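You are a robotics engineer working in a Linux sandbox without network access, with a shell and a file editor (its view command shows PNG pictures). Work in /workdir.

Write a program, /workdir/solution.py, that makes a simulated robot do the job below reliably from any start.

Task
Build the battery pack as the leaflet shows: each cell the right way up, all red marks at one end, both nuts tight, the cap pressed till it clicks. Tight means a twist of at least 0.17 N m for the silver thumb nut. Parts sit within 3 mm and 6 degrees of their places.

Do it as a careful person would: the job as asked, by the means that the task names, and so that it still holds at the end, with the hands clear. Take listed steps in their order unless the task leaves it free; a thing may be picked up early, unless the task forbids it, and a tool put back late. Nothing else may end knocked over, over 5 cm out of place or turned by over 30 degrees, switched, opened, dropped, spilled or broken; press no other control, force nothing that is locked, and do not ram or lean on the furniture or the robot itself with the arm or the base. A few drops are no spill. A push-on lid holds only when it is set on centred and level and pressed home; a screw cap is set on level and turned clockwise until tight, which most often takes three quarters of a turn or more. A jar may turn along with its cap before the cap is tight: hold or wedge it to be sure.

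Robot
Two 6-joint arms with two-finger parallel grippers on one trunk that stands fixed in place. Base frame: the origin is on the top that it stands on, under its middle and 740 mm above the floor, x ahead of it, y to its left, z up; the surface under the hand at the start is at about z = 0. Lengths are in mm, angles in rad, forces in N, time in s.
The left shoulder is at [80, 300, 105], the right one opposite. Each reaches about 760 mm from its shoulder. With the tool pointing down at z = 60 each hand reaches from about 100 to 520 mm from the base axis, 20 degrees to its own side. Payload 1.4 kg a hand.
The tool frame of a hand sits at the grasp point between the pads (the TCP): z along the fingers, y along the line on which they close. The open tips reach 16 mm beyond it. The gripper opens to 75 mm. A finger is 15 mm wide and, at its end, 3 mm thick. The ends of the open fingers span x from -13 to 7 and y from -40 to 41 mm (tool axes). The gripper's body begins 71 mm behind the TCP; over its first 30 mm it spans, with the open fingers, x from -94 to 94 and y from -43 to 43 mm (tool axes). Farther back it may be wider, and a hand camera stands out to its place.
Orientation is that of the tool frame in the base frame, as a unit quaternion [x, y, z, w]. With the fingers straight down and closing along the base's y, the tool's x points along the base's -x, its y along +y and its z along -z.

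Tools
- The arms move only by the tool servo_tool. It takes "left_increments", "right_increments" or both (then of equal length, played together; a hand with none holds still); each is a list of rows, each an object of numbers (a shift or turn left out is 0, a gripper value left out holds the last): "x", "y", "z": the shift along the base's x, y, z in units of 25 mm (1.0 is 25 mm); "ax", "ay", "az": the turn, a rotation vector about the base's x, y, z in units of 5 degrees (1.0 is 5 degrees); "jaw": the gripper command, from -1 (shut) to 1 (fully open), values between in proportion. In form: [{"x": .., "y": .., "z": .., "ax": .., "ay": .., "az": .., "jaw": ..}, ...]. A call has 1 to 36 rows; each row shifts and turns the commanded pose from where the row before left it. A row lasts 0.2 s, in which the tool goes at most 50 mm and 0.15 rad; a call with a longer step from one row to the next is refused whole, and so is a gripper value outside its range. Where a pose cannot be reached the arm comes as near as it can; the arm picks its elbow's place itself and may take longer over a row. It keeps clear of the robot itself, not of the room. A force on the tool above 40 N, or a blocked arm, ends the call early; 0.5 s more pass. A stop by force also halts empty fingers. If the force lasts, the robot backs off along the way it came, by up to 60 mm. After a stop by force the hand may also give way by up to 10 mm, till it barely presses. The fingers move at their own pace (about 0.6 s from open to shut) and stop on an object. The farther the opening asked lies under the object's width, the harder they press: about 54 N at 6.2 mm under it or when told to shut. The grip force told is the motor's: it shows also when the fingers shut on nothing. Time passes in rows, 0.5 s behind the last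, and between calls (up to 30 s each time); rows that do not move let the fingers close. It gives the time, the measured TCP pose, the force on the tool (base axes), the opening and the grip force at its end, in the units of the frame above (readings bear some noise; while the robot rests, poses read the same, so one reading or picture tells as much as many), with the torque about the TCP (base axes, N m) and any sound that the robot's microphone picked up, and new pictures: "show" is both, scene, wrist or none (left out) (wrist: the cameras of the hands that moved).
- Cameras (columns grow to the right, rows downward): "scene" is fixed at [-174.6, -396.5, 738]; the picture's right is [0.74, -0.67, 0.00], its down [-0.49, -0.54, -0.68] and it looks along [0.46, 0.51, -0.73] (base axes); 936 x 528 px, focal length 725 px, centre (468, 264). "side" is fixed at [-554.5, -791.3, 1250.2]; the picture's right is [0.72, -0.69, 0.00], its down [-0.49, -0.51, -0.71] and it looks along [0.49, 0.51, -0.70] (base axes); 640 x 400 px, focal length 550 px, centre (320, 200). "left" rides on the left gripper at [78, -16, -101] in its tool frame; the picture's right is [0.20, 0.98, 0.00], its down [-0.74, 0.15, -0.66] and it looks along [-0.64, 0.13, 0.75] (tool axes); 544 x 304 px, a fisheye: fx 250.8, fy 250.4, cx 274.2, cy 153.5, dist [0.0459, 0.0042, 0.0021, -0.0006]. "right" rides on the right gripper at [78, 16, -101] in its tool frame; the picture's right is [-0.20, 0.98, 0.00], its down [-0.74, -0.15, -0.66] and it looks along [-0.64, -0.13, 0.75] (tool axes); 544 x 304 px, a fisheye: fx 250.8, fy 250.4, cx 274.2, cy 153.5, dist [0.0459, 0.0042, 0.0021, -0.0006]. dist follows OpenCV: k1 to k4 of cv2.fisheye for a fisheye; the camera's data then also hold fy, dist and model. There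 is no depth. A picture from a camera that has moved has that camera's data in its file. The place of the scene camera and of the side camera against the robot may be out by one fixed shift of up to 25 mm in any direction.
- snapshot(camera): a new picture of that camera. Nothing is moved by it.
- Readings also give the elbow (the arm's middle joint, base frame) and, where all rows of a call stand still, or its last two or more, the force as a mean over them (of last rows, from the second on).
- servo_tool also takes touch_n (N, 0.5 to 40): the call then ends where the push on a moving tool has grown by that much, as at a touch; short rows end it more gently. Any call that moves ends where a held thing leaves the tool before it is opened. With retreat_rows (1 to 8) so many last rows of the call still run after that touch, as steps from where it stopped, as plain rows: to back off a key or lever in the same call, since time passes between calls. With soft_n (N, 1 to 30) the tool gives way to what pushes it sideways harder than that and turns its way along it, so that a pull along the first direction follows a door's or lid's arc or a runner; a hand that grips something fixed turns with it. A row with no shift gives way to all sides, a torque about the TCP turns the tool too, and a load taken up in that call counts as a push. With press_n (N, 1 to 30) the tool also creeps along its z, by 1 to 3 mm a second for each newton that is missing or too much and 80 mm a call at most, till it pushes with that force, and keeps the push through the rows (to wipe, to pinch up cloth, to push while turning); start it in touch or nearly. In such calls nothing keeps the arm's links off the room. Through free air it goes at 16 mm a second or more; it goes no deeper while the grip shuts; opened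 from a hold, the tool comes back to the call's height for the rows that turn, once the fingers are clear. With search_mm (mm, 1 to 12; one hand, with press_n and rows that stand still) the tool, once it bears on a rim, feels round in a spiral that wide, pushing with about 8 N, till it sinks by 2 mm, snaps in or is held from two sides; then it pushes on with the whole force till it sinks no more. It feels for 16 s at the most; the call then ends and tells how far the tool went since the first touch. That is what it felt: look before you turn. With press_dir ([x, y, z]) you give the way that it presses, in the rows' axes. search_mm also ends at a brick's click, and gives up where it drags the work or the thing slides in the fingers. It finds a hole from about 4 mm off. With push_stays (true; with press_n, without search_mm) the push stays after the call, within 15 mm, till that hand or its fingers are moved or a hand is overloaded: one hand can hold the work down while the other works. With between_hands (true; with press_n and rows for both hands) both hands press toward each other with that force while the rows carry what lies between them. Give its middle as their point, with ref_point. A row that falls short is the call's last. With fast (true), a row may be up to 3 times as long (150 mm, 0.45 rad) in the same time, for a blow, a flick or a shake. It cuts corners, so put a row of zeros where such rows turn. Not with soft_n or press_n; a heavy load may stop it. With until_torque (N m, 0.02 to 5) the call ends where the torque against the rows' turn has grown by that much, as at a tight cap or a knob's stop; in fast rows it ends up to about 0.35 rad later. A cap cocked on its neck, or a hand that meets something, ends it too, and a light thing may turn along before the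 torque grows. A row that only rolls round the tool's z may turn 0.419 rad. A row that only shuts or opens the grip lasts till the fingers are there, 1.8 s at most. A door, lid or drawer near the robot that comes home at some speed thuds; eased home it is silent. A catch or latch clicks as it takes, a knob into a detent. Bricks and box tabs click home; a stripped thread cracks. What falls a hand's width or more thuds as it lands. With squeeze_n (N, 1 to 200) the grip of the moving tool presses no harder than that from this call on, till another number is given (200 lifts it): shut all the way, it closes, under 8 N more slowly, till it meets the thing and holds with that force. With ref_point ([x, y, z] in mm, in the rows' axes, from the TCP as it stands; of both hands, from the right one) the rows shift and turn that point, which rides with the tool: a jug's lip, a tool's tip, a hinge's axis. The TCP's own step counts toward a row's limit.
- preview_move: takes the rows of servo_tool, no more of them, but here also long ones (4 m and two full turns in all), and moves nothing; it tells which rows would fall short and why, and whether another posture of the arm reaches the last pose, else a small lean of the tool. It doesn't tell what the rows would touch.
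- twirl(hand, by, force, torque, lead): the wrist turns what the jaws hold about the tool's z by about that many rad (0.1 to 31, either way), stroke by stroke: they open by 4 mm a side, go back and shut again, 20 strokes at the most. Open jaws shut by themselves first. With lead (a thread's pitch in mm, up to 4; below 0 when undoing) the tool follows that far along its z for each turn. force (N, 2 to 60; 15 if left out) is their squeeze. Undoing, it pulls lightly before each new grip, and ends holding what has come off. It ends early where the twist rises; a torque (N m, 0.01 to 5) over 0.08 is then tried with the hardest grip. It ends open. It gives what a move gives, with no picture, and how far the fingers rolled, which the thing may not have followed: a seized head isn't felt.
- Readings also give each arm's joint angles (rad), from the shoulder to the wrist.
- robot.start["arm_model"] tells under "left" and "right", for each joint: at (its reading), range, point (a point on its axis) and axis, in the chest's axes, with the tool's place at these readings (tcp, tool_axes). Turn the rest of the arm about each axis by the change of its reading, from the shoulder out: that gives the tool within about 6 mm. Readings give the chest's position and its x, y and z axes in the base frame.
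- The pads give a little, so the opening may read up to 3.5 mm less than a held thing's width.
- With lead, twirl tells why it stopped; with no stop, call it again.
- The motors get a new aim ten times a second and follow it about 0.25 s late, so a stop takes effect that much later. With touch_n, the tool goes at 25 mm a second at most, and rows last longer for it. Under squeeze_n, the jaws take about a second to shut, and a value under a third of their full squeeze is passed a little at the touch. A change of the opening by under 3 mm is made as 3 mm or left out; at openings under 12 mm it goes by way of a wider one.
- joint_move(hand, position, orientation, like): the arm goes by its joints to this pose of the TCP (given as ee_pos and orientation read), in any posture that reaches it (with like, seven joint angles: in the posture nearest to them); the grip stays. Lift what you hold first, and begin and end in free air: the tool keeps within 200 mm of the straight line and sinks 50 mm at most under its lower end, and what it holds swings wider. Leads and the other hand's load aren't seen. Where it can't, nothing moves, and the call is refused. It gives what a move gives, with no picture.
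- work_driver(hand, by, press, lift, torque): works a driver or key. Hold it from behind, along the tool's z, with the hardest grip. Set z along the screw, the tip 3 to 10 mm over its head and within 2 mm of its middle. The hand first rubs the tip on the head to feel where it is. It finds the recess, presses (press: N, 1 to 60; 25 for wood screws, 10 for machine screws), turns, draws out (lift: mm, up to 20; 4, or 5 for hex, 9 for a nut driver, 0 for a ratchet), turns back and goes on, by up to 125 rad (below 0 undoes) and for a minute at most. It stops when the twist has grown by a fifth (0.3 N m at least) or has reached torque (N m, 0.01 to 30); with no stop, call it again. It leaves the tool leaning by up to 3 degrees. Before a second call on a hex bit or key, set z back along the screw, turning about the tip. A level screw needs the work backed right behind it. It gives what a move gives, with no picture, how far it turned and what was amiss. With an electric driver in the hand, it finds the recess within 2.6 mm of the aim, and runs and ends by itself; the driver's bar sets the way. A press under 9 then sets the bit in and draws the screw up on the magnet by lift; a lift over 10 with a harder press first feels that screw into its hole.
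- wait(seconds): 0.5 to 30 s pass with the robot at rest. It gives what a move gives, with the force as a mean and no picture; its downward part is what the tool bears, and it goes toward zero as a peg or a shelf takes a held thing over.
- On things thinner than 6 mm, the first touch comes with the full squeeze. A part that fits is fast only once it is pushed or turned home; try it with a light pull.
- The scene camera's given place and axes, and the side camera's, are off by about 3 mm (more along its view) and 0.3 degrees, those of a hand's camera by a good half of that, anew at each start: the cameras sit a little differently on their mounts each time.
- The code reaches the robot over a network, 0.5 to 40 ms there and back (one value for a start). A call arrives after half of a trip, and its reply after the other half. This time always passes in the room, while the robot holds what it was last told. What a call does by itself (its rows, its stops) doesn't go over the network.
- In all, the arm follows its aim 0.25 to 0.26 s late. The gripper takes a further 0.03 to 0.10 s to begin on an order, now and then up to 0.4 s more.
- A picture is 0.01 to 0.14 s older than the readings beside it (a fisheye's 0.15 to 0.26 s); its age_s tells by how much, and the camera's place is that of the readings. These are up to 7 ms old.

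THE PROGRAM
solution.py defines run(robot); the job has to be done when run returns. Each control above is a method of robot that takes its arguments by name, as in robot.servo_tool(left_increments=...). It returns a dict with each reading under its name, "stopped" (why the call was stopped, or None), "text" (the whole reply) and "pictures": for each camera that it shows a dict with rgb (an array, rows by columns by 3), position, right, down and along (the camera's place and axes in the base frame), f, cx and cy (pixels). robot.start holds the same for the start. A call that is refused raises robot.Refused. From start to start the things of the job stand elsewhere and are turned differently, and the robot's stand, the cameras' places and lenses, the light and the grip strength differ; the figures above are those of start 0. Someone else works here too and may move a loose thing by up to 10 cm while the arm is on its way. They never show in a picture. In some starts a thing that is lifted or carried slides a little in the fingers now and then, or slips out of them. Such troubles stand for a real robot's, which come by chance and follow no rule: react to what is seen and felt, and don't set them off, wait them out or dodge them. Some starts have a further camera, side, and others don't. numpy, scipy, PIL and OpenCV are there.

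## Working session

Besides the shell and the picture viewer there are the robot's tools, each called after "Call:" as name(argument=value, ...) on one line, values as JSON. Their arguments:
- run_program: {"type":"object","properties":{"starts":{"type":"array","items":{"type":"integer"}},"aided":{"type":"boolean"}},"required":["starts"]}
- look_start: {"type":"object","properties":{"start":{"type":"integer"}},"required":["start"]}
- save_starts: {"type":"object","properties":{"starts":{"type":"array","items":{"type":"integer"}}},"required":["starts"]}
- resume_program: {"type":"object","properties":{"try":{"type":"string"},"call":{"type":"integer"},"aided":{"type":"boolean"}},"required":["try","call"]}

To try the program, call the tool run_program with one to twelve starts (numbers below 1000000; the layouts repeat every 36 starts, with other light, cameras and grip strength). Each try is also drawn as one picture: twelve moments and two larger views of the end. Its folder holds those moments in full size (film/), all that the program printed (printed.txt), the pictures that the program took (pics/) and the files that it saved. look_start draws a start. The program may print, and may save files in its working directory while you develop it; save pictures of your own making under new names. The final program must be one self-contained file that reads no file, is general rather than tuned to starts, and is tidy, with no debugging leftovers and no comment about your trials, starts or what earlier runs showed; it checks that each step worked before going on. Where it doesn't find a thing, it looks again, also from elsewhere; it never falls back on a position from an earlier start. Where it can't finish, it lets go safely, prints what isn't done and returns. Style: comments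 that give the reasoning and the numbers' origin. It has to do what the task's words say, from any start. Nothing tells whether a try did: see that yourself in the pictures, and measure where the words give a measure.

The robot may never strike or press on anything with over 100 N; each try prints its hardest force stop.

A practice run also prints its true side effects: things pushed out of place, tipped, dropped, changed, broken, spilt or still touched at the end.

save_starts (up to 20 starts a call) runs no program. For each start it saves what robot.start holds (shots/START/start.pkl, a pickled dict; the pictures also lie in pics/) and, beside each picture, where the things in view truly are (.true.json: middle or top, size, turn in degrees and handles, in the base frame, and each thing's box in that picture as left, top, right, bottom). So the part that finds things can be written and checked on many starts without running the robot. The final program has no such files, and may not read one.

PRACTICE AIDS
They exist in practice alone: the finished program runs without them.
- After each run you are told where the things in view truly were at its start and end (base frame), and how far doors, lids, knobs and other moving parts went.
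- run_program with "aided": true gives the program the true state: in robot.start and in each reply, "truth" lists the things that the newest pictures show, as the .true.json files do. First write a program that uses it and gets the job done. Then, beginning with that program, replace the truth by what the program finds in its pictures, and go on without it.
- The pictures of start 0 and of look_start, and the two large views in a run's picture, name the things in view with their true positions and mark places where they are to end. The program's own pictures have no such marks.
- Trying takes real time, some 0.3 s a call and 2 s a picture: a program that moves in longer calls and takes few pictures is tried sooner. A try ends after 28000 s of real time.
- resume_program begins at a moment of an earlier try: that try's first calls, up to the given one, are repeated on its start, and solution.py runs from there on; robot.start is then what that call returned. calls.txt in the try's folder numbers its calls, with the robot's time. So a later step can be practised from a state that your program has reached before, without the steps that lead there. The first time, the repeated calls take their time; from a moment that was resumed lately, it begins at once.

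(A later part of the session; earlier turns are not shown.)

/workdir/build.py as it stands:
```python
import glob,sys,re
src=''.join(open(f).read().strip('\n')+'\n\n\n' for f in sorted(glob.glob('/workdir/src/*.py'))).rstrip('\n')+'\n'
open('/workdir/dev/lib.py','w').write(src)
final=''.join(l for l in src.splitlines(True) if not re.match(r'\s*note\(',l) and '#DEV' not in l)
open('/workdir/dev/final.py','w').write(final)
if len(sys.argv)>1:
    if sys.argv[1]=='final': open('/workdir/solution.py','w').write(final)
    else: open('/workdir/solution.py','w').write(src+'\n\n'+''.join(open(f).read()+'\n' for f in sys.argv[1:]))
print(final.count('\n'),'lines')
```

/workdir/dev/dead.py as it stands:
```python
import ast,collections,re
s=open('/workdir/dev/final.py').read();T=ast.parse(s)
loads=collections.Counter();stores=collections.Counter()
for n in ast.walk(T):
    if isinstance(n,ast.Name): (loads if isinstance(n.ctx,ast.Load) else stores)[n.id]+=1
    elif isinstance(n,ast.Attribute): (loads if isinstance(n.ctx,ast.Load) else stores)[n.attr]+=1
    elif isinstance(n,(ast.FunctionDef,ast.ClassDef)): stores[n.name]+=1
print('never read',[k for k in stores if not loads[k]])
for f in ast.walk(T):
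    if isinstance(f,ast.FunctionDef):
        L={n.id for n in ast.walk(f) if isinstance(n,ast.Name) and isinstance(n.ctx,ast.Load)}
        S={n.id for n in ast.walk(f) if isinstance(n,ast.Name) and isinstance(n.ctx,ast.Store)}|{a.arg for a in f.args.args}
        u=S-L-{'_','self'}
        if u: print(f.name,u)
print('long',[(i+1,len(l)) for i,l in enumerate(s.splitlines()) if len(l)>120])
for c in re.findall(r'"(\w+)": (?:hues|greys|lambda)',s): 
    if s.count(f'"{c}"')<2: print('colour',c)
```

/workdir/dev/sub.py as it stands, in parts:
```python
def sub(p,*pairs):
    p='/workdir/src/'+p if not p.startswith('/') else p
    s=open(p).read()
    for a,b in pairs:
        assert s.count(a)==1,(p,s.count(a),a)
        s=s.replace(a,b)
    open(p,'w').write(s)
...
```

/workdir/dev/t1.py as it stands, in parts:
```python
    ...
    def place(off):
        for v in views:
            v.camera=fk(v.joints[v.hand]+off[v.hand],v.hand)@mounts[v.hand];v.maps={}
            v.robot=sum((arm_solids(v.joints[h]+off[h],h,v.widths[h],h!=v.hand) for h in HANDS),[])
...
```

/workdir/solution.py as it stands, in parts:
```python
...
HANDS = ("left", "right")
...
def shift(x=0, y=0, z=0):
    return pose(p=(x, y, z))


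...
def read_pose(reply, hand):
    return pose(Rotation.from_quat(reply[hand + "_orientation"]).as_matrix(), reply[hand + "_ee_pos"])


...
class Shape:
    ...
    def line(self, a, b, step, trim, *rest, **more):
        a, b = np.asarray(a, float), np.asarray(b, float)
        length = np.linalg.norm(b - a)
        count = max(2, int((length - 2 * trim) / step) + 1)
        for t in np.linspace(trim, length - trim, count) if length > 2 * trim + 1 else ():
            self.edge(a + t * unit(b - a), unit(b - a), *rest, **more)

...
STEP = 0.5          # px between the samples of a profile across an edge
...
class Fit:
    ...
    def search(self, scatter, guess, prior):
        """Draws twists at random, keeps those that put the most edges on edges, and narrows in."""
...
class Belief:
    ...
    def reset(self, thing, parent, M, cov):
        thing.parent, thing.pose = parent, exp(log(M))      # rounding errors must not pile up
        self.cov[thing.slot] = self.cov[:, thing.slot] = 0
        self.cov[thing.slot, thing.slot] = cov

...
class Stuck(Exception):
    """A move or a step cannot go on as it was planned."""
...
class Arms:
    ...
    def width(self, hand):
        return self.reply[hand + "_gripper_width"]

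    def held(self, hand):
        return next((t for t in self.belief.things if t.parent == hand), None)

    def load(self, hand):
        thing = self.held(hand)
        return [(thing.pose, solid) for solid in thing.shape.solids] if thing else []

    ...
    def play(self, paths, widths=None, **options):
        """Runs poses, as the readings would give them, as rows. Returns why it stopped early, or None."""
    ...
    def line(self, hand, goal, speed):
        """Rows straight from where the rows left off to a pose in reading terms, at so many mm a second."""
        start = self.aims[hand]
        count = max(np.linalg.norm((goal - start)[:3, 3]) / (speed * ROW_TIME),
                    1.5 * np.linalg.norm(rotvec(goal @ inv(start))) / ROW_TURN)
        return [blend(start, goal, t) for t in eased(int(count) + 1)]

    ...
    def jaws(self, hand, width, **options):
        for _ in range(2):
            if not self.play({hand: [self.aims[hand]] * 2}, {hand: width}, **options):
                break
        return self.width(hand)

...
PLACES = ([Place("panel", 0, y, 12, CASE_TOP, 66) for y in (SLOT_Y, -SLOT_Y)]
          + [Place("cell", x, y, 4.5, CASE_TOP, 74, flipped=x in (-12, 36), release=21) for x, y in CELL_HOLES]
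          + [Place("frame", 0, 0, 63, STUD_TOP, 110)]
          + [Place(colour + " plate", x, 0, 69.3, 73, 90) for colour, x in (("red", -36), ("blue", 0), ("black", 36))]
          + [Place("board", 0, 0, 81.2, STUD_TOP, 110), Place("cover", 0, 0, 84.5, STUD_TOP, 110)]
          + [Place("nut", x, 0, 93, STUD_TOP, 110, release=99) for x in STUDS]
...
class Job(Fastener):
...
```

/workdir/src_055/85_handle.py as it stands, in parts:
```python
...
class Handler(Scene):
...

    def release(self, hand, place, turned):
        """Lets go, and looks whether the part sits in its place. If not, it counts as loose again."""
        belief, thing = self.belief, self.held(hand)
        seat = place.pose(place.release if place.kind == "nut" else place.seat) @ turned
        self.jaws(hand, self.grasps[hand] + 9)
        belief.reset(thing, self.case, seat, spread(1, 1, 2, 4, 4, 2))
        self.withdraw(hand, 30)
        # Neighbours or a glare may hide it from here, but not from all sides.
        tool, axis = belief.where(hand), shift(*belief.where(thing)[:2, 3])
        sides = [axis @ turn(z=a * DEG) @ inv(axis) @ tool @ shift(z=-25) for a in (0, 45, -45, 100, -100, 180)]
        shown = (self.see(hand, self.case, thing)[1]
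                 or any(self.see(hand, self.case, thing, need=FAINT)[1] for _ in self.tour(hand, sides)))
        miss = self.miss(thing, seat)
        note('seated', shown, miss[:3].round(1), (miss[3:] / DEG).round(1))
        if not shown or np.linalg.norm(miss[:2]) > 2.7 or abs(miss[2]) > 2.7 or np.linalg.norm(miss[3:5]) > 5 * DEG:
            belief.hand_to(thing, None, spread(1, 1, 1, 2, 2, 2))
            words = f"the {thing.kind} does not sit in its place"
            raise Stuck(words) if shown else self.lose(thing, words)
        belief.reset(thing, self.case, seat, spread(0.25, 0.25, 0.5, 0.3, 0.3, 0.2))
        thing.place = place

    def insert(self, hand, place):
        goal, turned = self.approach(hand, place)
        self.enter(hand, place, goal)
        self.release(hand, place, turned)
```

```bash
cd /workdir && ls runs/055_start204/pics | grep png | awk -F_ '$1>420 && $1<520' | tr '\n' ' '; echo; awk '$2>1400 && $2<1500' runs/055_start190/calls.txt | awk '{printf "%s:%s ", $1,$2}'; echo; ls runs/055_start190/pics | grep png | sort -n | tail -135 | head -40| tr '\n' ' '; cat > /tmp/m.py <<'EOF'
import sys,glob,cv2,numpy as np,json
d,a,b,out=sys.argv[1],int(sys.argv[2]),int(sys.argv[3]),sys.argv[4]
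fs=sorted((f for f in glob.glob(d+'/pics/*.png') if a<=int(f.split('/')[-1].split('_')[0])<=b),key=lambda f:int(f.split('/')[-1].split('_')[0]))[:12]
ims=[]
for f in fs:
    im=cv2.imread(f);cv2.putText(im,f.split('/')[-1],(5,20),0,.7,(0,255,255),2);ims.append(im)
ims+=[np.zeros_like(ims[0])]*(-len(ims)%3)
cv2.imwrite(out,np.vstack([np.hstack(ims[i:i+3]) for i in range(0,len(ims),3)]))
EOF
./py /tmp/m.py runs/055_start204 422 490 /tmp/a.png; sed -n 25,60p src/80_plan.py
```

```text
422_right.png 424_right.png 428_right.png 435_right.png 451_left.png 453_left.png 459_left.png 461_left.png 463_left.png 469_left.png 474_left.png 480_right.png 482_right.png 489_left.png 489_right.png 491_left.png 491_right.png 494_left.png 494_right.png 496_left.png 496_right.png 498_left.png 498_right.png 501_left.png 501_right.png 503_left.png 503_right.png 505_left.png 505_right.png 507_left.png 507_right.png 509_left.png 509_right.png 515_left.png 515_right.png 517_left.png 517_right.png 519_left.png 519_right.png 
949:1400.6 950:1401.6 951:1402.3 952:1403.0 953:1403.8 954:1405.4 955:1406.8 956:1407.5 957:1416.5 958:1417.7 959:1418.4 960:1420.1 961:1420.9 962:1421.6 963:1422.3 964:1423.2 965:1424.0 966:1424.9 967:1426.0 968:1427.2 969:1428.3 970:1429.4 971:1430.5 972:1431.3 973:1431.5 974:1431.6 975:1431.8 976:1431.8 977:1432.0 978:1432.0 979:1432.1 980:1432.2 981:1432.3 982:1432.4 983:1432.4 984:1432.6 985:1438.6 986:1439.4 987:1440.4 988:1441.1 989:1442.3 990:1443.0 991:1444.1 992:1445.5 993:1446.2 994:1452.4 995:1453.1 996:1454.2 997:1454.9 998:1455.7 999:1456.4 1000:1457.4 1001:1458.3 1002:1459.0 1003:1459.8 1004:1460.5 1005:1461.2 1006:1462.0 1007:1462.7 1008:1463.8 1009:1464.5 1010:1465.2 1011:1466.0 1012:1466.8 1013:1467.5 1014:1468.3 1015:1469.4 1016:1470.3 1017:1471.1 1018:1471.8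 1019:1472.7 1020:1473.9 1021:1475.0 1022:1475.7 1023:1477.0 1024:1477.7 1025:1480.7 1026:1481.4 1027:1484.4 1028:1485.2 1029:1491.1 1030:1492.4 1031:1496.7 1032:1498.6 
751_right.png 770_right.png 787_right.png 806_right.png 811_right.png 815_right.png 817_right.png 826_right.png 829_right.png 834_right.png 854_right.png 875_right.png 894_right.png 913_right.png 935_right.png 952_right.png 973_right.png 991_right.png 996_right.png 1001_right.png 1003_right.png 1013_right.png 1016_right.png 1020_right.png 1029_right.png 1043_right.png 1045_right.png 1050_right.png 1052_right.png 1054_right.png 1064_right.png 1080_right.png 1082_right.png 1084_right.png 1086_right.png 1093_left.png 1093_right.png 1095_left.png 1095_right.png 1097_left.png 
def slab_grips(z):
    """Across a slab, with the fingers wide open or, where room is short, barely wider than it."""
    offsets = (0, 14, -14, 28, -28, 42, -42)
    return grips(z, 58, ACROSS, offsets, spare=9) + grips(z, 58, ACROSS, offsets, (0, 16, -12), 4, cost=0.4)


GRIPS = {
    "case": (grips(19, 58, ACROSS, (0, 14, -14, 28, -28), spare=9)
             + grips(25, 58, ACROSS, (0, 14, -14), (0, -8), 9, cost=1)),
    "panel": grips(30, 2, ACROSS, (0, 14, -14, 26, -26), spare=9) + [       # far out, as its slot's play allows
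        grip for lean in (4, -4, 7.5, -7.5) for grip in
        grips(-4, 2, ACROSS, (0, 20, -20), (0, 16, -12), 9, shift(z=34) @ turn(x=lean * DEG), 0.6 * abs(lean))],
    "cell": grips(CELL_HALF - 14, 18, ROUND),
    "frame": slab_grips(-1),
    "board": slab_grips(-2),
    "cover": slab_grips(1) + [grip for width, headings in ((7.6, ACROSS), (15.6, ALONG))       # or by its plug
                              for grip in grips(10, width, headings, (PLUG_X,), cost=2.5)],
    "red plate": grips(4, 33.4, ACROSS) + grips(4, 15, ALONG),
    "black plate": grips(4, 33.4, ACROSS) + grips(4, 15, ALONG),
    "blue plate": grips(4, 33.4, ACROSS) + grips(4, 39, ALONG),
    "nut": grips(3, 23.5, ROUND, spare=6),
    "cap": grips(4, 13, ACROSS) + grips(4, 21.4, ALONG, cost=0.5),
}
# Shut fingertips on a slab's top, near its middle and clear of the cover's plug.
PRESSES = {kind: grips(SHAPES[kind].solids[0].corners[:, 2].max(), 0, ROUND, (6,), (0, 16, 32, -16), 0)
           for kind in SLABS}
# The pack is held by one end, the hand leaning far out, clear of the hand that turns the other end's nut.
HOLDS = {end: [grip for z in (14, 8, 20) for h, pitches in ((90 + 90 * end, (46, 42, 54)), (90 - 90 * end, (-44, -54)))
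               for grip in grips(z, 58, (h,), (60 * end,), pitches, 9, cost=0.5 * (z > 14))] for end in (1, -1)}
# Cells are held at the red end (1) or the other (-1). A lying one is taken beyond the cradle's rails.
END_GRIPS = {1: GRIPS["cell"], -1: grips(CELL_HALF - 14, 18, ROUND, base=FLIP)}
# The fingertip's inner corner stays above the rails' height; where the outer one is the lower, it goes deeper.
SIDE_GRIPS = {end: [grip for h, p in itertools.product(ACROSS, PITCHES) for grip in
                    grips(-4.5 + np.clip(7 * end * np.cos(h * DEG) * np.sin(p * DEG), -3, 0), 18, (h,), (30 * end,),
                          (p,), base=inv(LYING))] for end in (1, -1)}
```

View /tmp/a.png

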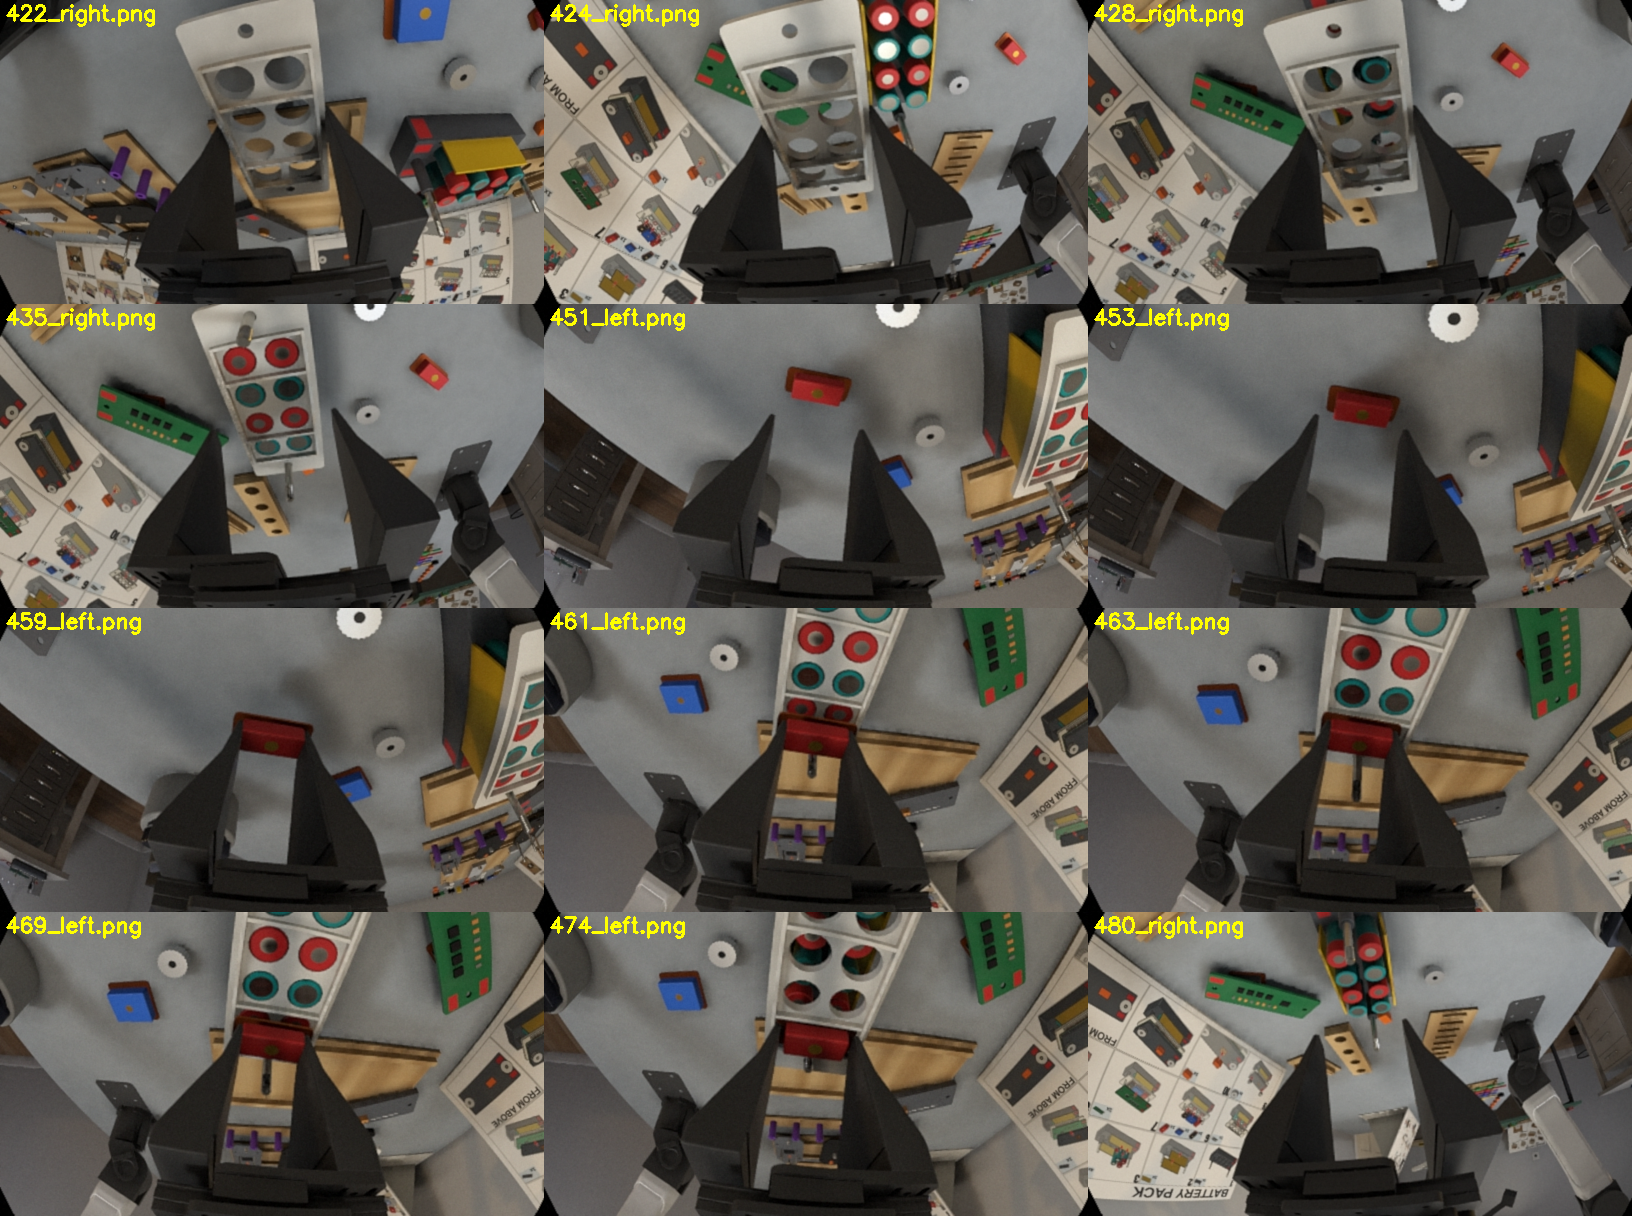

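```bash
cd /workdir; for d in runs/055_*; do echo $d $(stat -c %y $d/solution.py | cut -c12-19) $(stat -c %y $d/calls.txt | cut -c12-19) $(ls -l --time-style=+%T $d/pics | awk 'NR>1{print $6}' | sort | sed -n '1p;$p'); done; for d in runs/05[23]_*; do echo $d $(stat -c %y $d/solution.py $d/calls.txt| cut -c12-19); done; sed -n 1,24p src/80_plan.py; grep -n -A7 '"frame"\|plate"' src/35_shapes.py | head -60; cat > /tmp/w.py <<'EOF'
import glob,re
out=[]
for f in glob.glob('/workdir/runs/0[45]*/trace.txt'):
    L=open(f).read().split('\n');step='';last=None;pl=''
    for i,l in enumerate(L):
        if '# STEP' in l: step=l
        if '# plan' in l: pl=l[9:]
        if '# width' in l: g=l.split()
        if 'plate' in step and 'release>jaws' in l:
            w=float(re.search(r' w([\d.]+)',l).group(1));nxt=next((x for x in L[i:i+25] if 'seated' in x),'')
            out.append((round(w-float(g[2]),1),g[2],g[4],f.split('/')[3],pl[:60],nxt[5:60]))
out.sort();print(len(out));[print(*o) for o in out[:22]]
EOF
./py /tmp/w.py
```

```text
runs/055_start180 03:54:22 00:00:00 00:00:00 00:00:00
runs/055_start183 03:53:43 00:00:00 00:00:00 00:00:00
runs/055_start186 03:54:21 00:00:00 00:00:00 00:00:00
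runs/055_start188 03:53:00 00:00:00 00:00:00 00:00:00
runs/055_start190 03:54:22 00:00:00 00:00:00 00:00:00
runs/055_start193 03:54:19 00:00:00 00:00:00 00:00:00
runs/055_start197 03:52:59 00:00:00 00:00:00 00:00:00
runs/055_start200 03:53:39 00:00:00 00:00:00 00:00:00
runs/055_start204 03:52:58 00:00:00 00:00:00 00:00:00
runs/055_start208 03:52:57 00:00:00 00:00:00 00:00:00
runs/055_start211 03:53:35 00:00:00 00:00:00 00:00:00
runs/055_start213 03:53:38 00:00:00 00:00:00 00:00:00
runs/053_start80 01:01:33 00:00:00
# ---------------------------------------------------------------- planning

LIFT = 42       # mm; clear of racks and stands, and far enough off to see a part whole


class Grip:
    """A way to hold a part: the tool's pose in the part's axes and the width between the pads."""

    def __init__(self, tool, width, spare, cost):
        self.tool, self.width, self.cost = tool, width, cost
        self.open = min(width + 2 * spare, FULL_OPEN)


PITCHES = (0, 8, 16, 24, 32, 42, -12, -24)      # degrees; above 0 the fingers lean away from the camera
ROUND = range(0, 360, 15)
ACROSS, ALONG = (0, 180), (90, 270)


def grips(z, width, headings, offsets=(0,), pitches=PITCHES, spare=7, base=np.eye(4), cost=0.0):
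    """Grips from above whose fingertips, 15 mm wide, end at height z."""
    return [Grip(base @ shift(x, 0, z + 7 * abs(np.sin(p * DEG))) @ turn(z=h * DEG) @ turn(y=-p * DEG) @ DOWN
                 @ shift(x=1.5, z=-TIP), width, spare, cost + (p / 30) ** 2 + (x / 40) ** 2)
            for x in offsets for h in headings for p in pitches]

207:SHAPES = {"case": case_shape(), "cell": cell_shape(), "panel": panel_shape(), "frame": frame_shape(),
208:          "board": board_shape(), "cover": cover_shape(), "red plate": plate_shape("red", 10),
209:          "black plate": plate_shape("dark", 10), "blue plate": plate_shape("blue", 22),
210-          "nut": nut_shape(), "cap": cap_shape()}
211:SLABS = ("frame", "board", "cover")
212-
213-
214-@functools.lru_cache
215-def stacked(*places):
216-    """The case with slabs in their places. Fitted alone, a slab's edge may be taken for that of the next."""
217-    s = copy.copy(SHAPES["case"])
218-    for place in sorted(places, key=lambda p: p.seat):
202
2.7 38.8 39 043_start34  blue plate right 5.9 pitch 42 [ -0. -12.  20.] seated True [-0.4  0.  -0.5] [-1.  -0.2 -0.9]
8.0 32.9 33.4 043_start31  red plate right 0.91 pitch 8 [ 4. -0. 21.] seated True [-0.1 -0.7  0.3] [-0.6 -0.8 -0. ]
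8.0 32.9 33.4 049_start71  blue plate right 0.66 pitch 8 [ 4. -0. 21.] seated True [-0.1 -0.1 -0.5] [-0.5  0.3 -0.2]
8.0 33.0 33.4 042_start13  black plate right 1.04 pitch 16 [ 6. -0. 21.] seated True [-0.5  0.2 11.8] [-6.4 -6.1 -0.4]
8.0 33.0 33.4 049_start71  red plate right 0.66 pitch 0 [ 2. -0. 20.] seated True [-0.4  0.3  0.7] [ 0.3  4.1 -0.9]
8.1 33.1 33.4 050_start137  black plate right 0.07 pitch 8 [-4.  0. 21.] seated True [-0.3 -0.2  0.4] [0.3 1.6 0.3]
8.2 32.9 33.4 047_start80  black plate left 1.33 pitch 24 [-8.  0. 21.] seated True [0.4 0.4 0. ] [1.  1.3 0.4]
8.2 33.0 33.4 049_start88  blue plate left 0.62 pitch 0 [ 2. -0. 20.] seated True [0.1 0.8 0. ] [ 1.7 -0.8  0.3]
8.2 33.0 33.4 054_start44  blue plate left 0.07 pitch 8 [-4.  0. 21.] seated True [-0.1  0.1 -0.8] [ 0.4  0.9 -0.7]
8.3 32.9 33.4 043_start31  blue plate left 0.85 pitch 0 [-2.  0. 20.] seated True [-0.6  0.2  0.1] [-0.2  0.6 -0.2]
8.3 32.9 33.4 047_start80  blue plate left 0.7 pitch 8 [-4.  0. 21.] seated True [-0.6 -0.2 -0.4] [ 0.4  0.5 -0.3]
8.3 32.9 33.4 049_start71  black plate left 0.85 pitch 8 [ 4. -0. 21.] seated True [-0.  -0.2  0.3] [ 0.1 -0.3  0.4]
8.3 33.0 33.4 047_start76  blue plate right 0.86 pitch 8 [-4.  0. 21.] seated True [-0.   0.4 -0.6] [ 0.3 -0.7  0.4]
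8.3 33.0 33.4 047_start76  red plate right 0.76 pitch 16 [-6.  0. 21.] seated True [ 0.2 -0.  -0.5] [0.3 0.4 0.1]
8.3 33.0 33.4 049_start84  red plate right 0.74 pitch 8 [ 4. -0. 21.] seated True [0.  0.7 0.3] [ 0.   2.  -0.9]
8.3 33.0 33.4 050_start129  blue plate right 0.07 pitch 8 [ 4. -0. 21.] seated True [-0.2  0.3 -0.4] [ 1.4 -0.4  0.1]
8.3 33.0 33.4 054_start143  black plate left 0.07 pitch 8 [ 4. -0. 21.] seated True [0.1 0.3 1.1] [ 0.2 -1.1  0.3]
8.3 33.0 33.4 054_start143  blue plate right 0.07 pitch 8 [ 4. -0. 21.] seated True [-0.2 -0.  -0.3] [0.  0.2 0.1]
8.3 33.1 33.4 050_start130  red plate left 0.28 pitch 16 [ 6. -0. 21.] seated True [-0.1  0.7  0. ] [0.8 3.4 0.4]
8.4 32.8 33.4 047_start77  black plate right 0.7 pitch 8 [-4.  0. 21.] seated True [-0.1  0.5 -0.2] [ 0.9 -0.5  0.4]
8.4 32.8 33.4 050_start126  blue plate right 0.28 pitch 16 [-6.  0. 21.] seated True [-0.2  0.2 -0.2] [ 0.7 -0.5 -0.1]
8.4 32.8 33.4 050_start127  blue plate left 0.0 pitch 0 [-2.  0. 20.] seated True [-0.1  0.2 -1. ] [-0.1  0.9 -0.2]
```

```bash
cd /workdir && for n in $(ls runs | cut -d_ -f1 | sort -u | tail -26); do ds=$(ls -d runs/${n}_*); echo $n starts $(echo $ds | wc -w) began $(for d in $ds; do stat -c %y $d/solution.py | cut -c9-19; done | sort | head -1) dirs $(for d in $ds; do stat -c %z $d | cut -c12-19; done | sort | sed -n '1p;$p') maxcalls $(for d in $ds; do wc -l < $d/calls.txt; done | sort -n | tail -1); done; for d in runs/055_*; do echo $d $(stat -c %z $d/film.png | cut -c12-19) $(stat -c %z $d/pics | cut -c12-19) $(wc -l < $d/calls.txt); done; cat > /tmp/e4.py <<'EOF'
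import sys; sys.path.insert(0,'/workdir/dev')
from sub import sub
sub('85_handle.py',
("""        self.jaws(hand, self.grasps[hand] + 9)
        belief.reset(thing, self.case, seat,""","""        self.spread_fingers(hand, place)
        belief.reset(thing, self.case, seat,"""),
("""    def release(self, hand, place, turned):
""",'''    def spread_fingers(self, hand, place):
        """Fingertips that reach into a plate's pocket jam against its rim as they open, and would lift the frame
        out. Then the plate is raised, a little at a time, until they pass over the rim, and drops back in."""
        for _ in range(8):
            if self.jaws(hand, self.grasps[hand] + 9) > self.grasps[hand] + 6 or "plate" not in place.kind:
                return
            self.jaws(hand, 0)
            self.play({hand: [shift(z=1.5) @ self.aims[hand]]})
        self.spoilt = self.held(hand)
        raise Stuck(f"the fingers cannot open round the {place.kind}")

    def release(self, hand, place, turned):
'''))
EOF
./py /tmp/e4.py && python3 build.py final && ./py dev/dead.py; diff final_055.py solution.py; ./py /tmp/m.py runs/055_start190 1052 1093 /tmp/b.png
```

```text
029 starts 1 began 25 09:35:19 dirs 09:46:01 09:46:01 maxcalls 623
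030 starts 1 began 25 09:46:53 dirs 10:08:33 10:08:33 maxcalls 764
031 starts 1 began 25 10:11:28 dirs 10:19:02 10:19:02 maxcalls 707
032 starts 1 began 25 10:19:33 dirs 10:21:17 10:21:17 maxcalls 585
033 starts 1 began 25 10:23:28 dirs 10:35:54 10:35:54 maxcalls 647
034 starts 1 began 25 10:37:55 dirs 10:49:25 10:49:25 maxcalls 650
035 starts 1 began 25 10:50:15 dirs 11:18:09 11:18:09 maxcalls 828
036 starts 1 began 25 11:19:26 dirs 11:46:54 11:46:54 maxcalls 833
037 starts 4 began 25 12:05:28 dirs 12:23:02 12:41:35 maxcalls 1212
038 starts 1 began 25 12:44:56 dirs 13:09:16 13:09:16 maxcalls 773
039 starts 1 began 25 13:09:39 dirs 13:10:46 13:10:46 maxcalls 420
040 starts 1 began 25 13:22:34 dirs 13:44:44 13:44:44 maxcalls 913
041 starts 12 began 25 13:50:22 dirs 13:50:23 14:01:30 maxcalls 23
042 starts 12 began 25 14:11:04 dirs 14:22:04 15:16:31 maxcalls 1259
043 starts 12 began 25 15:38:26 dirs 16:02:06 16:42:10 maxcalls 1263
044 starts 1 began 25 16:56:13 dirs 17:55:18 17:55:18 maxcalls 1307
045 starts 1 began 25 17:57:38 dirs 18:01:26 18:01:26 maxcalls 872
046 starts 1 began 25 18:02:13 dirs 18:12:37 18:12:37 maxcalls 691
047 starts 12 began 25 18:14:59 dirs 18:41:13 19:23:52 maxcalls 1290
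048 starts 1 began 25 19:30:54 dirs 20:29:04 20:29:04 maxcalls 1225
049 starts 12 began 25 20:34:02 dirs 21:01:34 22:15:14 maxcalls 1511
050 starts 12 began 25 22:26:45 dirs 23:33:46 23:42:49 maxcalls 1237
051 starts 12 began 25 23:47:19 dirs 00:17:15 00:51:52 maxcalls 1521
053 starts 1 began 26 01:01:33 dirs 02:05:35 02:05:35 maxcalls 970
054 starts 12 began 26 02:07:24 dirs 02:35:19 03:29:10 maxcalls 1771
055 starts 12 began 26 03:52:57 dirs 04:24:46 05:15:43 maxcalls 1957
runs/055_start180 04:55:24 04:53:15 1085
runs/055_start183 04:59:33 04:55:23 966
runs/055_start186 05:15:43 05:07:34 1957
runs/055_start188 04:59:28 04:57:43 1745
runs/055_start190 04:48:10 04:38:55 1151
runs/055_start193 04:54:21 04:50:19 926
runs/055_start197 05:09:49 05:07:15 1144
runs/055_start200 04:59:31 04:55:20 999
runs/055_start204 04:24:46 04:21:30 538
runs/055_start208 04:51:52 04:49:06 847
runs/055_start211 04:59:54 04:57:34 967
runs/055_start213 04:59:27 04:55:15 1077
2663 lines
never read ['__call__', '_']
grade {'h'}
long []
2173a2174,2184
>     def spread_fingers(self, hand, place):
>         """Fingertips that reach into a plate's pocket jam against its rim as they open, and would lift the frame
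>         out. Then the plate is raised, a little at a time, until they pass over the rim, and drops back in."""
>         for _ in range(8):
>             if self.jaws(hand, self.grasps[hand] + 9) > self.grasps[hand] + 6 or "plate" not in place.kind:
>                 return
>             self.jaws(hand, 0)
>             self.play({hand: [shift(z=1.5) @ self.aims[hand]]})
>         self.spoilt = self.held(hand)
>         raise Stuck(f"the fingers cannot open round the {place.kind}")
> 
2178c2189
<         self.jaws(hand, self.grasps[hand] + 9)
---
>         self.spread_fingers(hand, place)
bash: runs/041_start12/calls.txt: No such file or directory
bash: runs/041_start13/calls.txt: No such file or directory
bash: runs/041_start14/calls.txt: No such file or directory
bash: runs/041_start15/calls.txt: No such file or directory
bash: runs/041_start16/calls.txt: No such file or directory
bash: runs/041_start17/calls.txt: No such file or directory
bash: runs/041_start18/calls.txt: No such file or directory
bash: runs/041_start19/calls.txt: No such file or directory
bash: runs/041_start20/calls.txt: No such file or directory
bash: runs/041_start21/calls.txt: No such file or directory
bash: runs/041_start22/calls.txt: No such file or directory
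```

View /tmp/b.png

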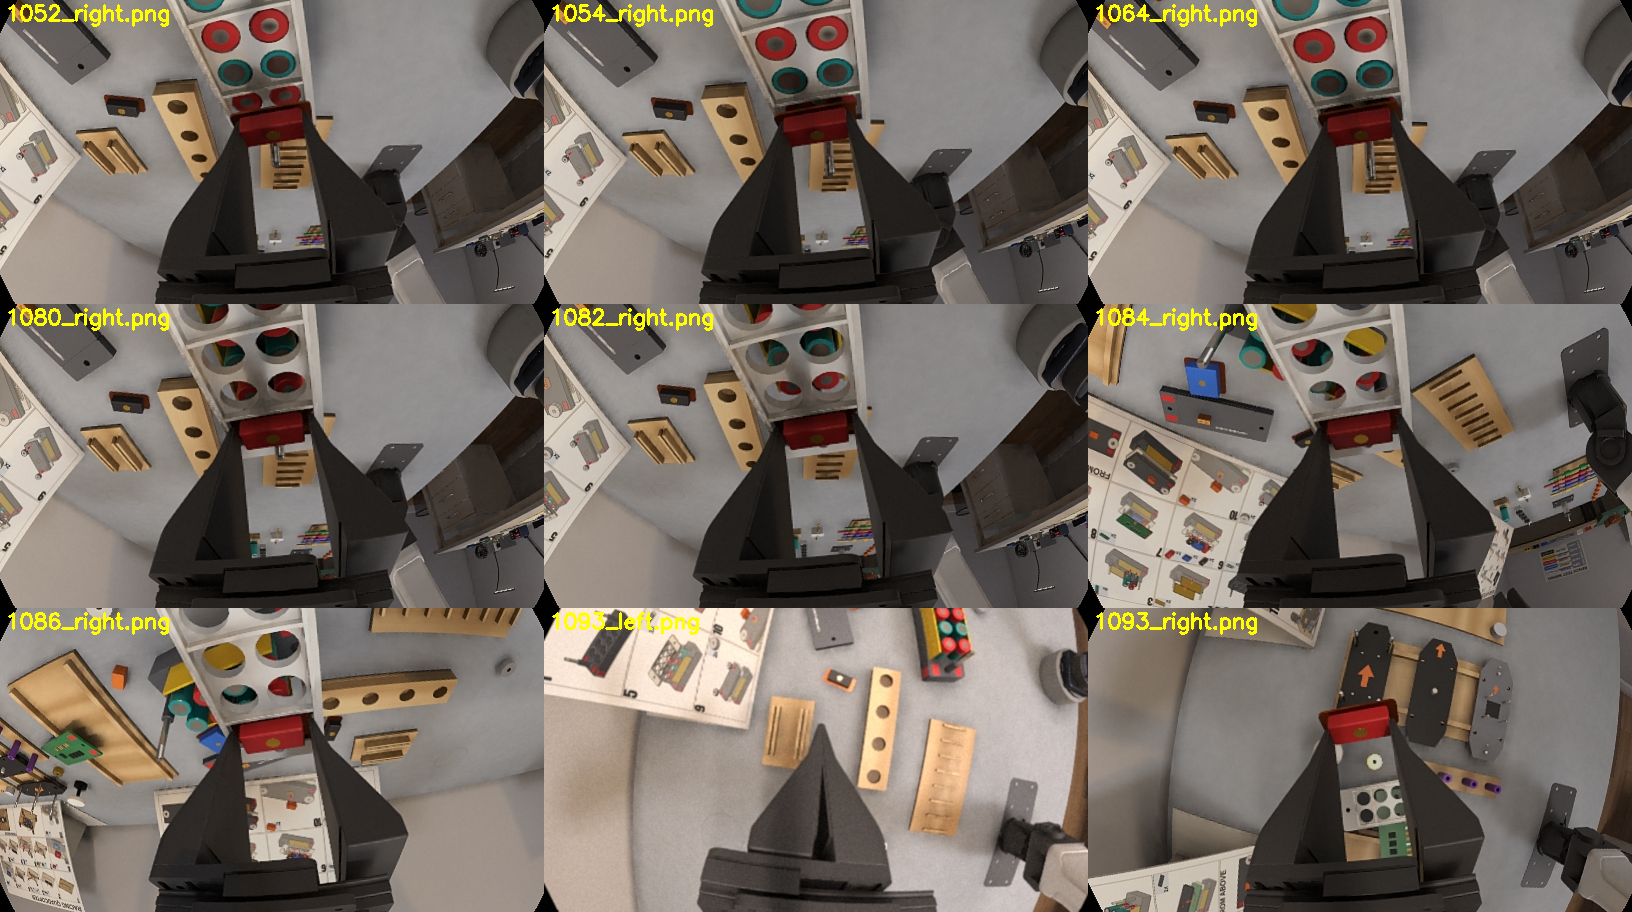

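```bash
cd /workdir && cp solution.py final_056.py && cat >> solution.py <<'EOF'


def run(robot):
    import types
    job = Job.__new__(Job)
    job.robot, job.reply = robot, robot.start
    job.aims = {h: read_pose(robot.start, h) for h in HANDS}
    job.grasps = {"left": job.width("left")}
    job.belief = types.SimpleNamespace(follow=lambda j: None, things=[])
    plain = job.call

    def call(tool, **k):
        r = plain(tool, **k)
        print(r["t"], r["left_ee_pos"], r["left_gripper_width"], r["left_contact_force"], r["stopped"], r.get("heard"))
        return r
    job.call = call
    print("start", robot.start["left_ee_pos"], job.width("left"))
    job.spread_fingers("left", next(p for p in PLACES if p.kind == "red plate"))
    job.play({"left": job.line("left", shift(z=30) @ job.aims["left"], 60)})
    job.play({"left": [job.aims["left"]]}, show="wrist")
EOF
./py - <<'EOF'
import pickle,glob,solution
st=pickle.load(open(sorted(glob.glob('shots/*/start.pkl'))[0],'rb'))
class R:
    start=dict(st,left_gripper_width=33.0);Refused=KeyError;n=0
    def servo_tool(s,**k):
        s.n+=1;return dict(s.start,text='',stopped=None,left_gripper_width=35.5 if s.n<5 else 42)
solution.run(R())
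EOF
```

```text
start [398.3, 297.2, 115.7] 33.0
0.0 [398.3, 297.2, 115.7] 35.5 [-0.6, 0.4, 0.1] None None
0.0 [398.3, 297.2, 115.7] 35.5 [-0.6, 0.4, 0.1] None None
0.0 [398.3, 297.2, 115.7] 35.5 [-0.6, 0.4, 0.1] None None
0.0 [398.3, 297.2, 115.7] 35.5 [-0.6, 0.4, 0.1] None None
0.0 [398.3, 297.2, 115.7] 42 [-0.6, 0.4, 0.1] None None
0.0 [398.3, 297.2, 115.7] 42 [-0.6, 0.4, 0.1] None None
0.0 [398.3, 297.2, 115.7] 42 [-0.6, 0.4, 0.1] None None
0.0 [398.3, 297.2, 115.7] 42 [-0.6, 0.4, 0.1] None None
0.0 [398.3, 297.2, 115.7] 42 [-0.6, 0.4, 0.1] None None
```

Call:
resume_program(try="055_start204", call=429)

```text
start 204: the program ran to its end; ended at 639 s after 3 calls; force stops 0; side effects: bp frame is still touched; picture: runs/056_start204/film.png
truly, at the start (base frame, mm): cell case middle [306.0, 36.0, 51.0], turned 91.0 degrees; teal cell middle [312.0, 335.0, 33.0], turned -119.0 degrees; teal cell middle [381.0, 258.0, 39.0], turned -94.0 degrees; teal cell middle [227.0, 338.0, 15.0], turned -103.0 degrees; teal cell middle [217.0, 294.0, 15.0], turned -103.0 degrees; teal cell middle [377.0, 214.0, 39.0], turned -94.0 degrees; teal cell middle [374.0, 169.0, 39.0], turned -94.0 degrees; teal cell middle [206.0, 248.0, 15.0], turned -103.0 degrees; teal cell middle [196.0, 207.0, 15.0], turned -103.0 degrees; yellow side panel middle [449.0, 260.0, 31.0], turned -80.0 degrees; yellow side panel middle [488.0, 267.0, 31.0], turned -80.0 degrees; white cell frame middle [193.0, -160.0, 9.0], turned 179.0 degrees; red contact plate middle [149.0, 64.0, 6.0], turned 45.0 degrees; blue bridge plate middle [153.0, -60.0, 6.0], turned 0.0 degrees; black contact plate middle [428.0, 8.0, 6.0], turned -125.0 degrees; green balance board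 middle [421.0, 33.0, 13.0], turned 122.0 degrees
truly, at the end (base frame, mm): cell case middle [291.0, 12.0, 51.0], turned 83.0 degrees; teal cell middle [274.0, -22.0, 37.0], turned 98.0 degrees; teal cell middle [280.0, 25.0, 37.0], turned 154.0 degrees; teal cell middle [307.0, 46.0, 37.0], turned -179.0 degrees; teal cell middle [301.0, -2.0, 37.0], turned 137.0 degrees; teal cell middle [298.0, -25.0, 37.0], turned -132.0 degrees; teal cell middle [304.0, 22.0, 37.0], turned 169.0 degrees; teal cell middle [277.0, 1.0, 37.0], turned 105.0 degrees; teal cell middle [284.0, 49.0, 37.0], turned 150.0 degrees; yellow side panel middle [266.0, 16.0, 37.0], turned -97.0 degrees; yellow side panel middle [316.0, 9.0, 37.0], turned -98.0 degrees; white cell frame middle [290.0, 12.0, 90.0], turned -97.0 degrees; red contact plate middle [286.0, -24.0, 97.0], turned 83.0 degrees; blue bridge plate middle [153.0, -60.0, 6.0], turned 0.0 degrees; black contact plate middle [428.0, 8.0, 6.0], turned -125.0 degrees; green balance board middle [425.0, 37.0, 12.0], turned 124.0 degrees
start [287.1, -26.1, 89.9] 33.0
637.2 [286.7, -26.1, 89.9] 40.6 [1.0, -0.8, 1.8] None None
638.4 [285.3, -25.9, 112.5] 40.6 [-0.8, 0.5, -1.8] None None
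639.1 [285.4, -25.9, 112.4] 40.6 [-0.1, 0.6, -2.2] None None
```

```bash
cd /workdir && grep -n -A16 "^def frame_shape\|^def plate_shape" src/35_shapes.py | cut -c1-150; cat > /tmp/head.txt <<'EOF'


def run(robot):
    import types
    job = Job.__new__(Job)
    job.robot, job.reply = robot, robot.start
    job.aims = {h: read_pose(robot.start, h) for h in HANDS}
    job.grasps = {"left": job.width("left")}
    job.belief = types.SimpleNamespace(follow=lambda j: None, things=[])
    plain = job.call

    def call(tool, **k):
        r = plain(tool, **k)
        print(r["t"], r["left_ee_pos"], r["left_gripper_width"], r["left_grip_force"], r["left_contact_force"], r["stopped"], r.get("heard"), 'R', r["right_gripper_width"], r["right_grip_force"])
        return r
    job.call = call
    print("start", robot.start["left_ee_pos"], job.width("left"), robot.start["left_grip_force"])
EOF
cat final_056.py /tmp/head.txt > solution.py; cat >> solution.py <<'EOF'
    job.jaws("left", 42)
    job.jaws("right", 0)
    job.jaws("right", 33)
    job.jaws("right", 42)
    job.jaws("left", 45)
    job.jaws("left", 37)
    job.play({"left": job.line("left", shift(z=8) @ job.aims["left"], 25)})
    job.jaws("left", 42)
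    job.play({"left": job.line("left", shift(z=22) @ job.aims["left"], 60)})
EOF
./py - <<'EOF'
import glob,re,collections
c=collections.Counter();d=[]
for f in glob.glob('/workdir/runs/0[45]*/trace.txt'):
    step=''
    for l in open(f):
        if '# STEP' in l: step=l
        if '# width' in l: g=l.split()
        if 'plate' in step and 'release>jaws' in l:
            c[g[4]]+=1;d.append(round(float(re.search(r' w([\d.]+)',l).group(1))-float(g[2]),1))
print(c,sorted(collections.Counter(d).items()))
EOF
```

```text
153:def frame_shape():
154-    s = Shape()
155-    s.box(LONG, WIDE, (0, 5.3), "pale", trim=6, lighter=1)
156-    for x, y in CELL_HOLES:
157-        s.bore(x, y, (0, 5.3), 9.5, "pale")
158-    for x in STUDS:
159-        s.bore(x, 0, (0, 5.3), 3.3, "pale", count=10)
160-    return s.done()
161-
162-
163-def board_shape():
164-    s = Shape()
165-    s.box(LONG, WIDE, (0, 3.5), "green", step=5, trim=5, crease=False)
166-    red_marks(s, 3.5, "green")
167-    for x in STUDS:
168-        s.bore(x, 0, (0, 3.5), 3.3, "green", count=10, lighter=0)
169-    for x in (-30, -18, -6, 6):
--
185:def plate_shape(colour, half):
186-    s = Shape()
187-    s.box((-half, half), (-22.5, 22.5), (0, 2.2), "copper", step=4, trim=3, raised=True, crease=False)
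188-    s.box((2.5 - half, half - 2.5), (-16.7, 16.7), (2.2, 11.8), colour, step=4, raised=True)
189-    s.spot(0, 0, 12, 3.7, "brass", colour)
190-    return s.done()
191-
192-
193-def nut_shape():
194-    s = Shape()
195-    s.cylinder(0, 0, (2, 12), 12.3, "any", count=28, step=3)      # it mirrors, so it may look dark too
196-    for z, up in ((0, -1), (12, 1)):
197-        s.spot(0, 0, z, 3.2, "any", "any", count=12, lighter=-1, up=up)
198-    return s.done()
199-
200-
201-def cap_shape():
Counter({'33.4': 188, '15': 8, '39': 6}) [(2.7, 1), (8.0, 4), (8.1, 1), (8.2, 3), (8.3, 10), (8.4, 10), (8.5, 4), (8.7, 6), (8.8, 18), (8.9, 37), (9.0, 74), (9.1, 18), (9.2, 14), (9.3, 1), (9.4, 1)]
```

Call:
resume_program(try="055_start204", call=429)

```text
start 204: the program ran to its end; ended at 646 s after 9 calls; force stops 0; side effects: none; picture: runs/057_start204/film.png
truly, at the start (base frame, mm): cell case middle [306.0, 36.0, 51.0], turned 91.0 degrees; teal cell middle [312.0, 335.0, 33.0], turned -119.0 degrees; teal cell middle [381.0, 258.0, 39.0], turned -94.0 degrees; teal cell middle [227.0, 338.0, 15.0], turned -103.0 degrees; teal cell middle [217.0, 294.0, 15.0], turned -103.0 degrees; teal cell middle [377.0, 214.0, 39.0], turned -94.0 degrees; teal cell middle [374.0, 169.0, 39.0], turned -94.0 degrees; teal cell middle [206.0, 248.0, 15.0], turned -103.0 degrees; teal cell middle [196.0, 207.0, 15.0], turned -103.0 degrees; yellow side panel middle [449.0, 260.0, 31.0], turned -80.0 degrees; yellow side panel middle [488.0, 267.0, 31.0], turned -80.0 degrees; white cell frame middle [193.0, -160.0, 9.0], turned 179.0 degrees; red contact plate middle [149.0, 64.0, 6.0], turned 45.0 degrees; blue bridge plate middle [153.0, -60.0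, 6.0], turned 0.0 degrees; black contact plate middle [428.0, 8.0, 6.0], turned -125.0 degrees; green balance board middle [421.0, 33.0, 13.0], turned 122.0 degrees
truly, at the end (base frame, mm): cell case middle [291.0, 12.0, 51.0], turned 83.0 degrees; teal cell middle [274.0, -22.0, 37.0], turned 98.0 degrees; teal cell middle [280.0, 25.0, 37.0], turned 154.0 degrees; teal cell middle [307.0, 46.0, 37.0], turned -179.0 degrees; teal cell middle [301.0, -2.0, 37.0], turned 137.0 degrees; teal cell middle [298.0, -25.0, 37.0], turned -132.0 degrees; teal cell middle [304.0, 22.0, 37.0], turned 169.0 degrees; teal cell middle [277.0, 1.0, 37.0], turned 105.0 degrees; teal cell middle [284.0, 49.0, 37.0], turned 150.0 degrees; yellow side panel middle [266.0, 16.0, 37.0], turned -97.0 degrees; yellow side panel middle [316.0, 9.0, 37.0], turned -98.0 degrees; white cell frame middle [291.0, 12.0, 68.0], turned -97.0 degrees; red contact plate middle [286.0, -23.0, 75.0], turned 83.0 degrees; blue bridge plate middle [153.0, -60.0, 6.0], turned 0.0 degrees; black contact plate middle [428.0, 8.0, 6.0], turned -125.0 degrees; green balance board middle [424.0, 37.0, 12.0], turned 124.0 degrees
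start [287.1, -26.1, 89.9] 33.0 50.8
637.2 [286.7, -26.1, 89.9] 40.6 0.2 [1.0, -0.8, 1.8] None None R 66.1 0.1
638.5 [286.7, -26.1, 89.9] 40.6 0.1 [1.0, -1.2, 2.2] None None R 0.0 39.5
639.7 [286.6, -26.1, 89.9] 40.6 0.1 [0.5, -0.7, 1.7] None None R 33.0 0.0
640.8 [286.6, -26.1, 89.9] 40.6 0.0 [1.6, -0.6, 1.5] None None R 42.0 0.0
641.9 [286.6, -26.0, 89.8] 40.9 0.0 [-0.3, 0.5, 0.4] None None R 42.0 0.2
643.0 [286.4, -26.0, 89.6] 36.0 0.0 [0.3, -1.1, 0.8] None None R 42.0 0.1
643.9 [285.2, -25.0, 93.3] 36.0 0.0 [0.0, 0.9, -1.3] None None R 42.0 0.1
645.0 [285.9, -25.5, 95.4] 42.0 0.1 [-2.1, 0.7, -1.6] None None R 42.0 0.0
645.9 [285.1, -25.7, 117.0] 42.0 0.1 [-2.8, 4.1, -3.1] None None R 42.0 0.1
```

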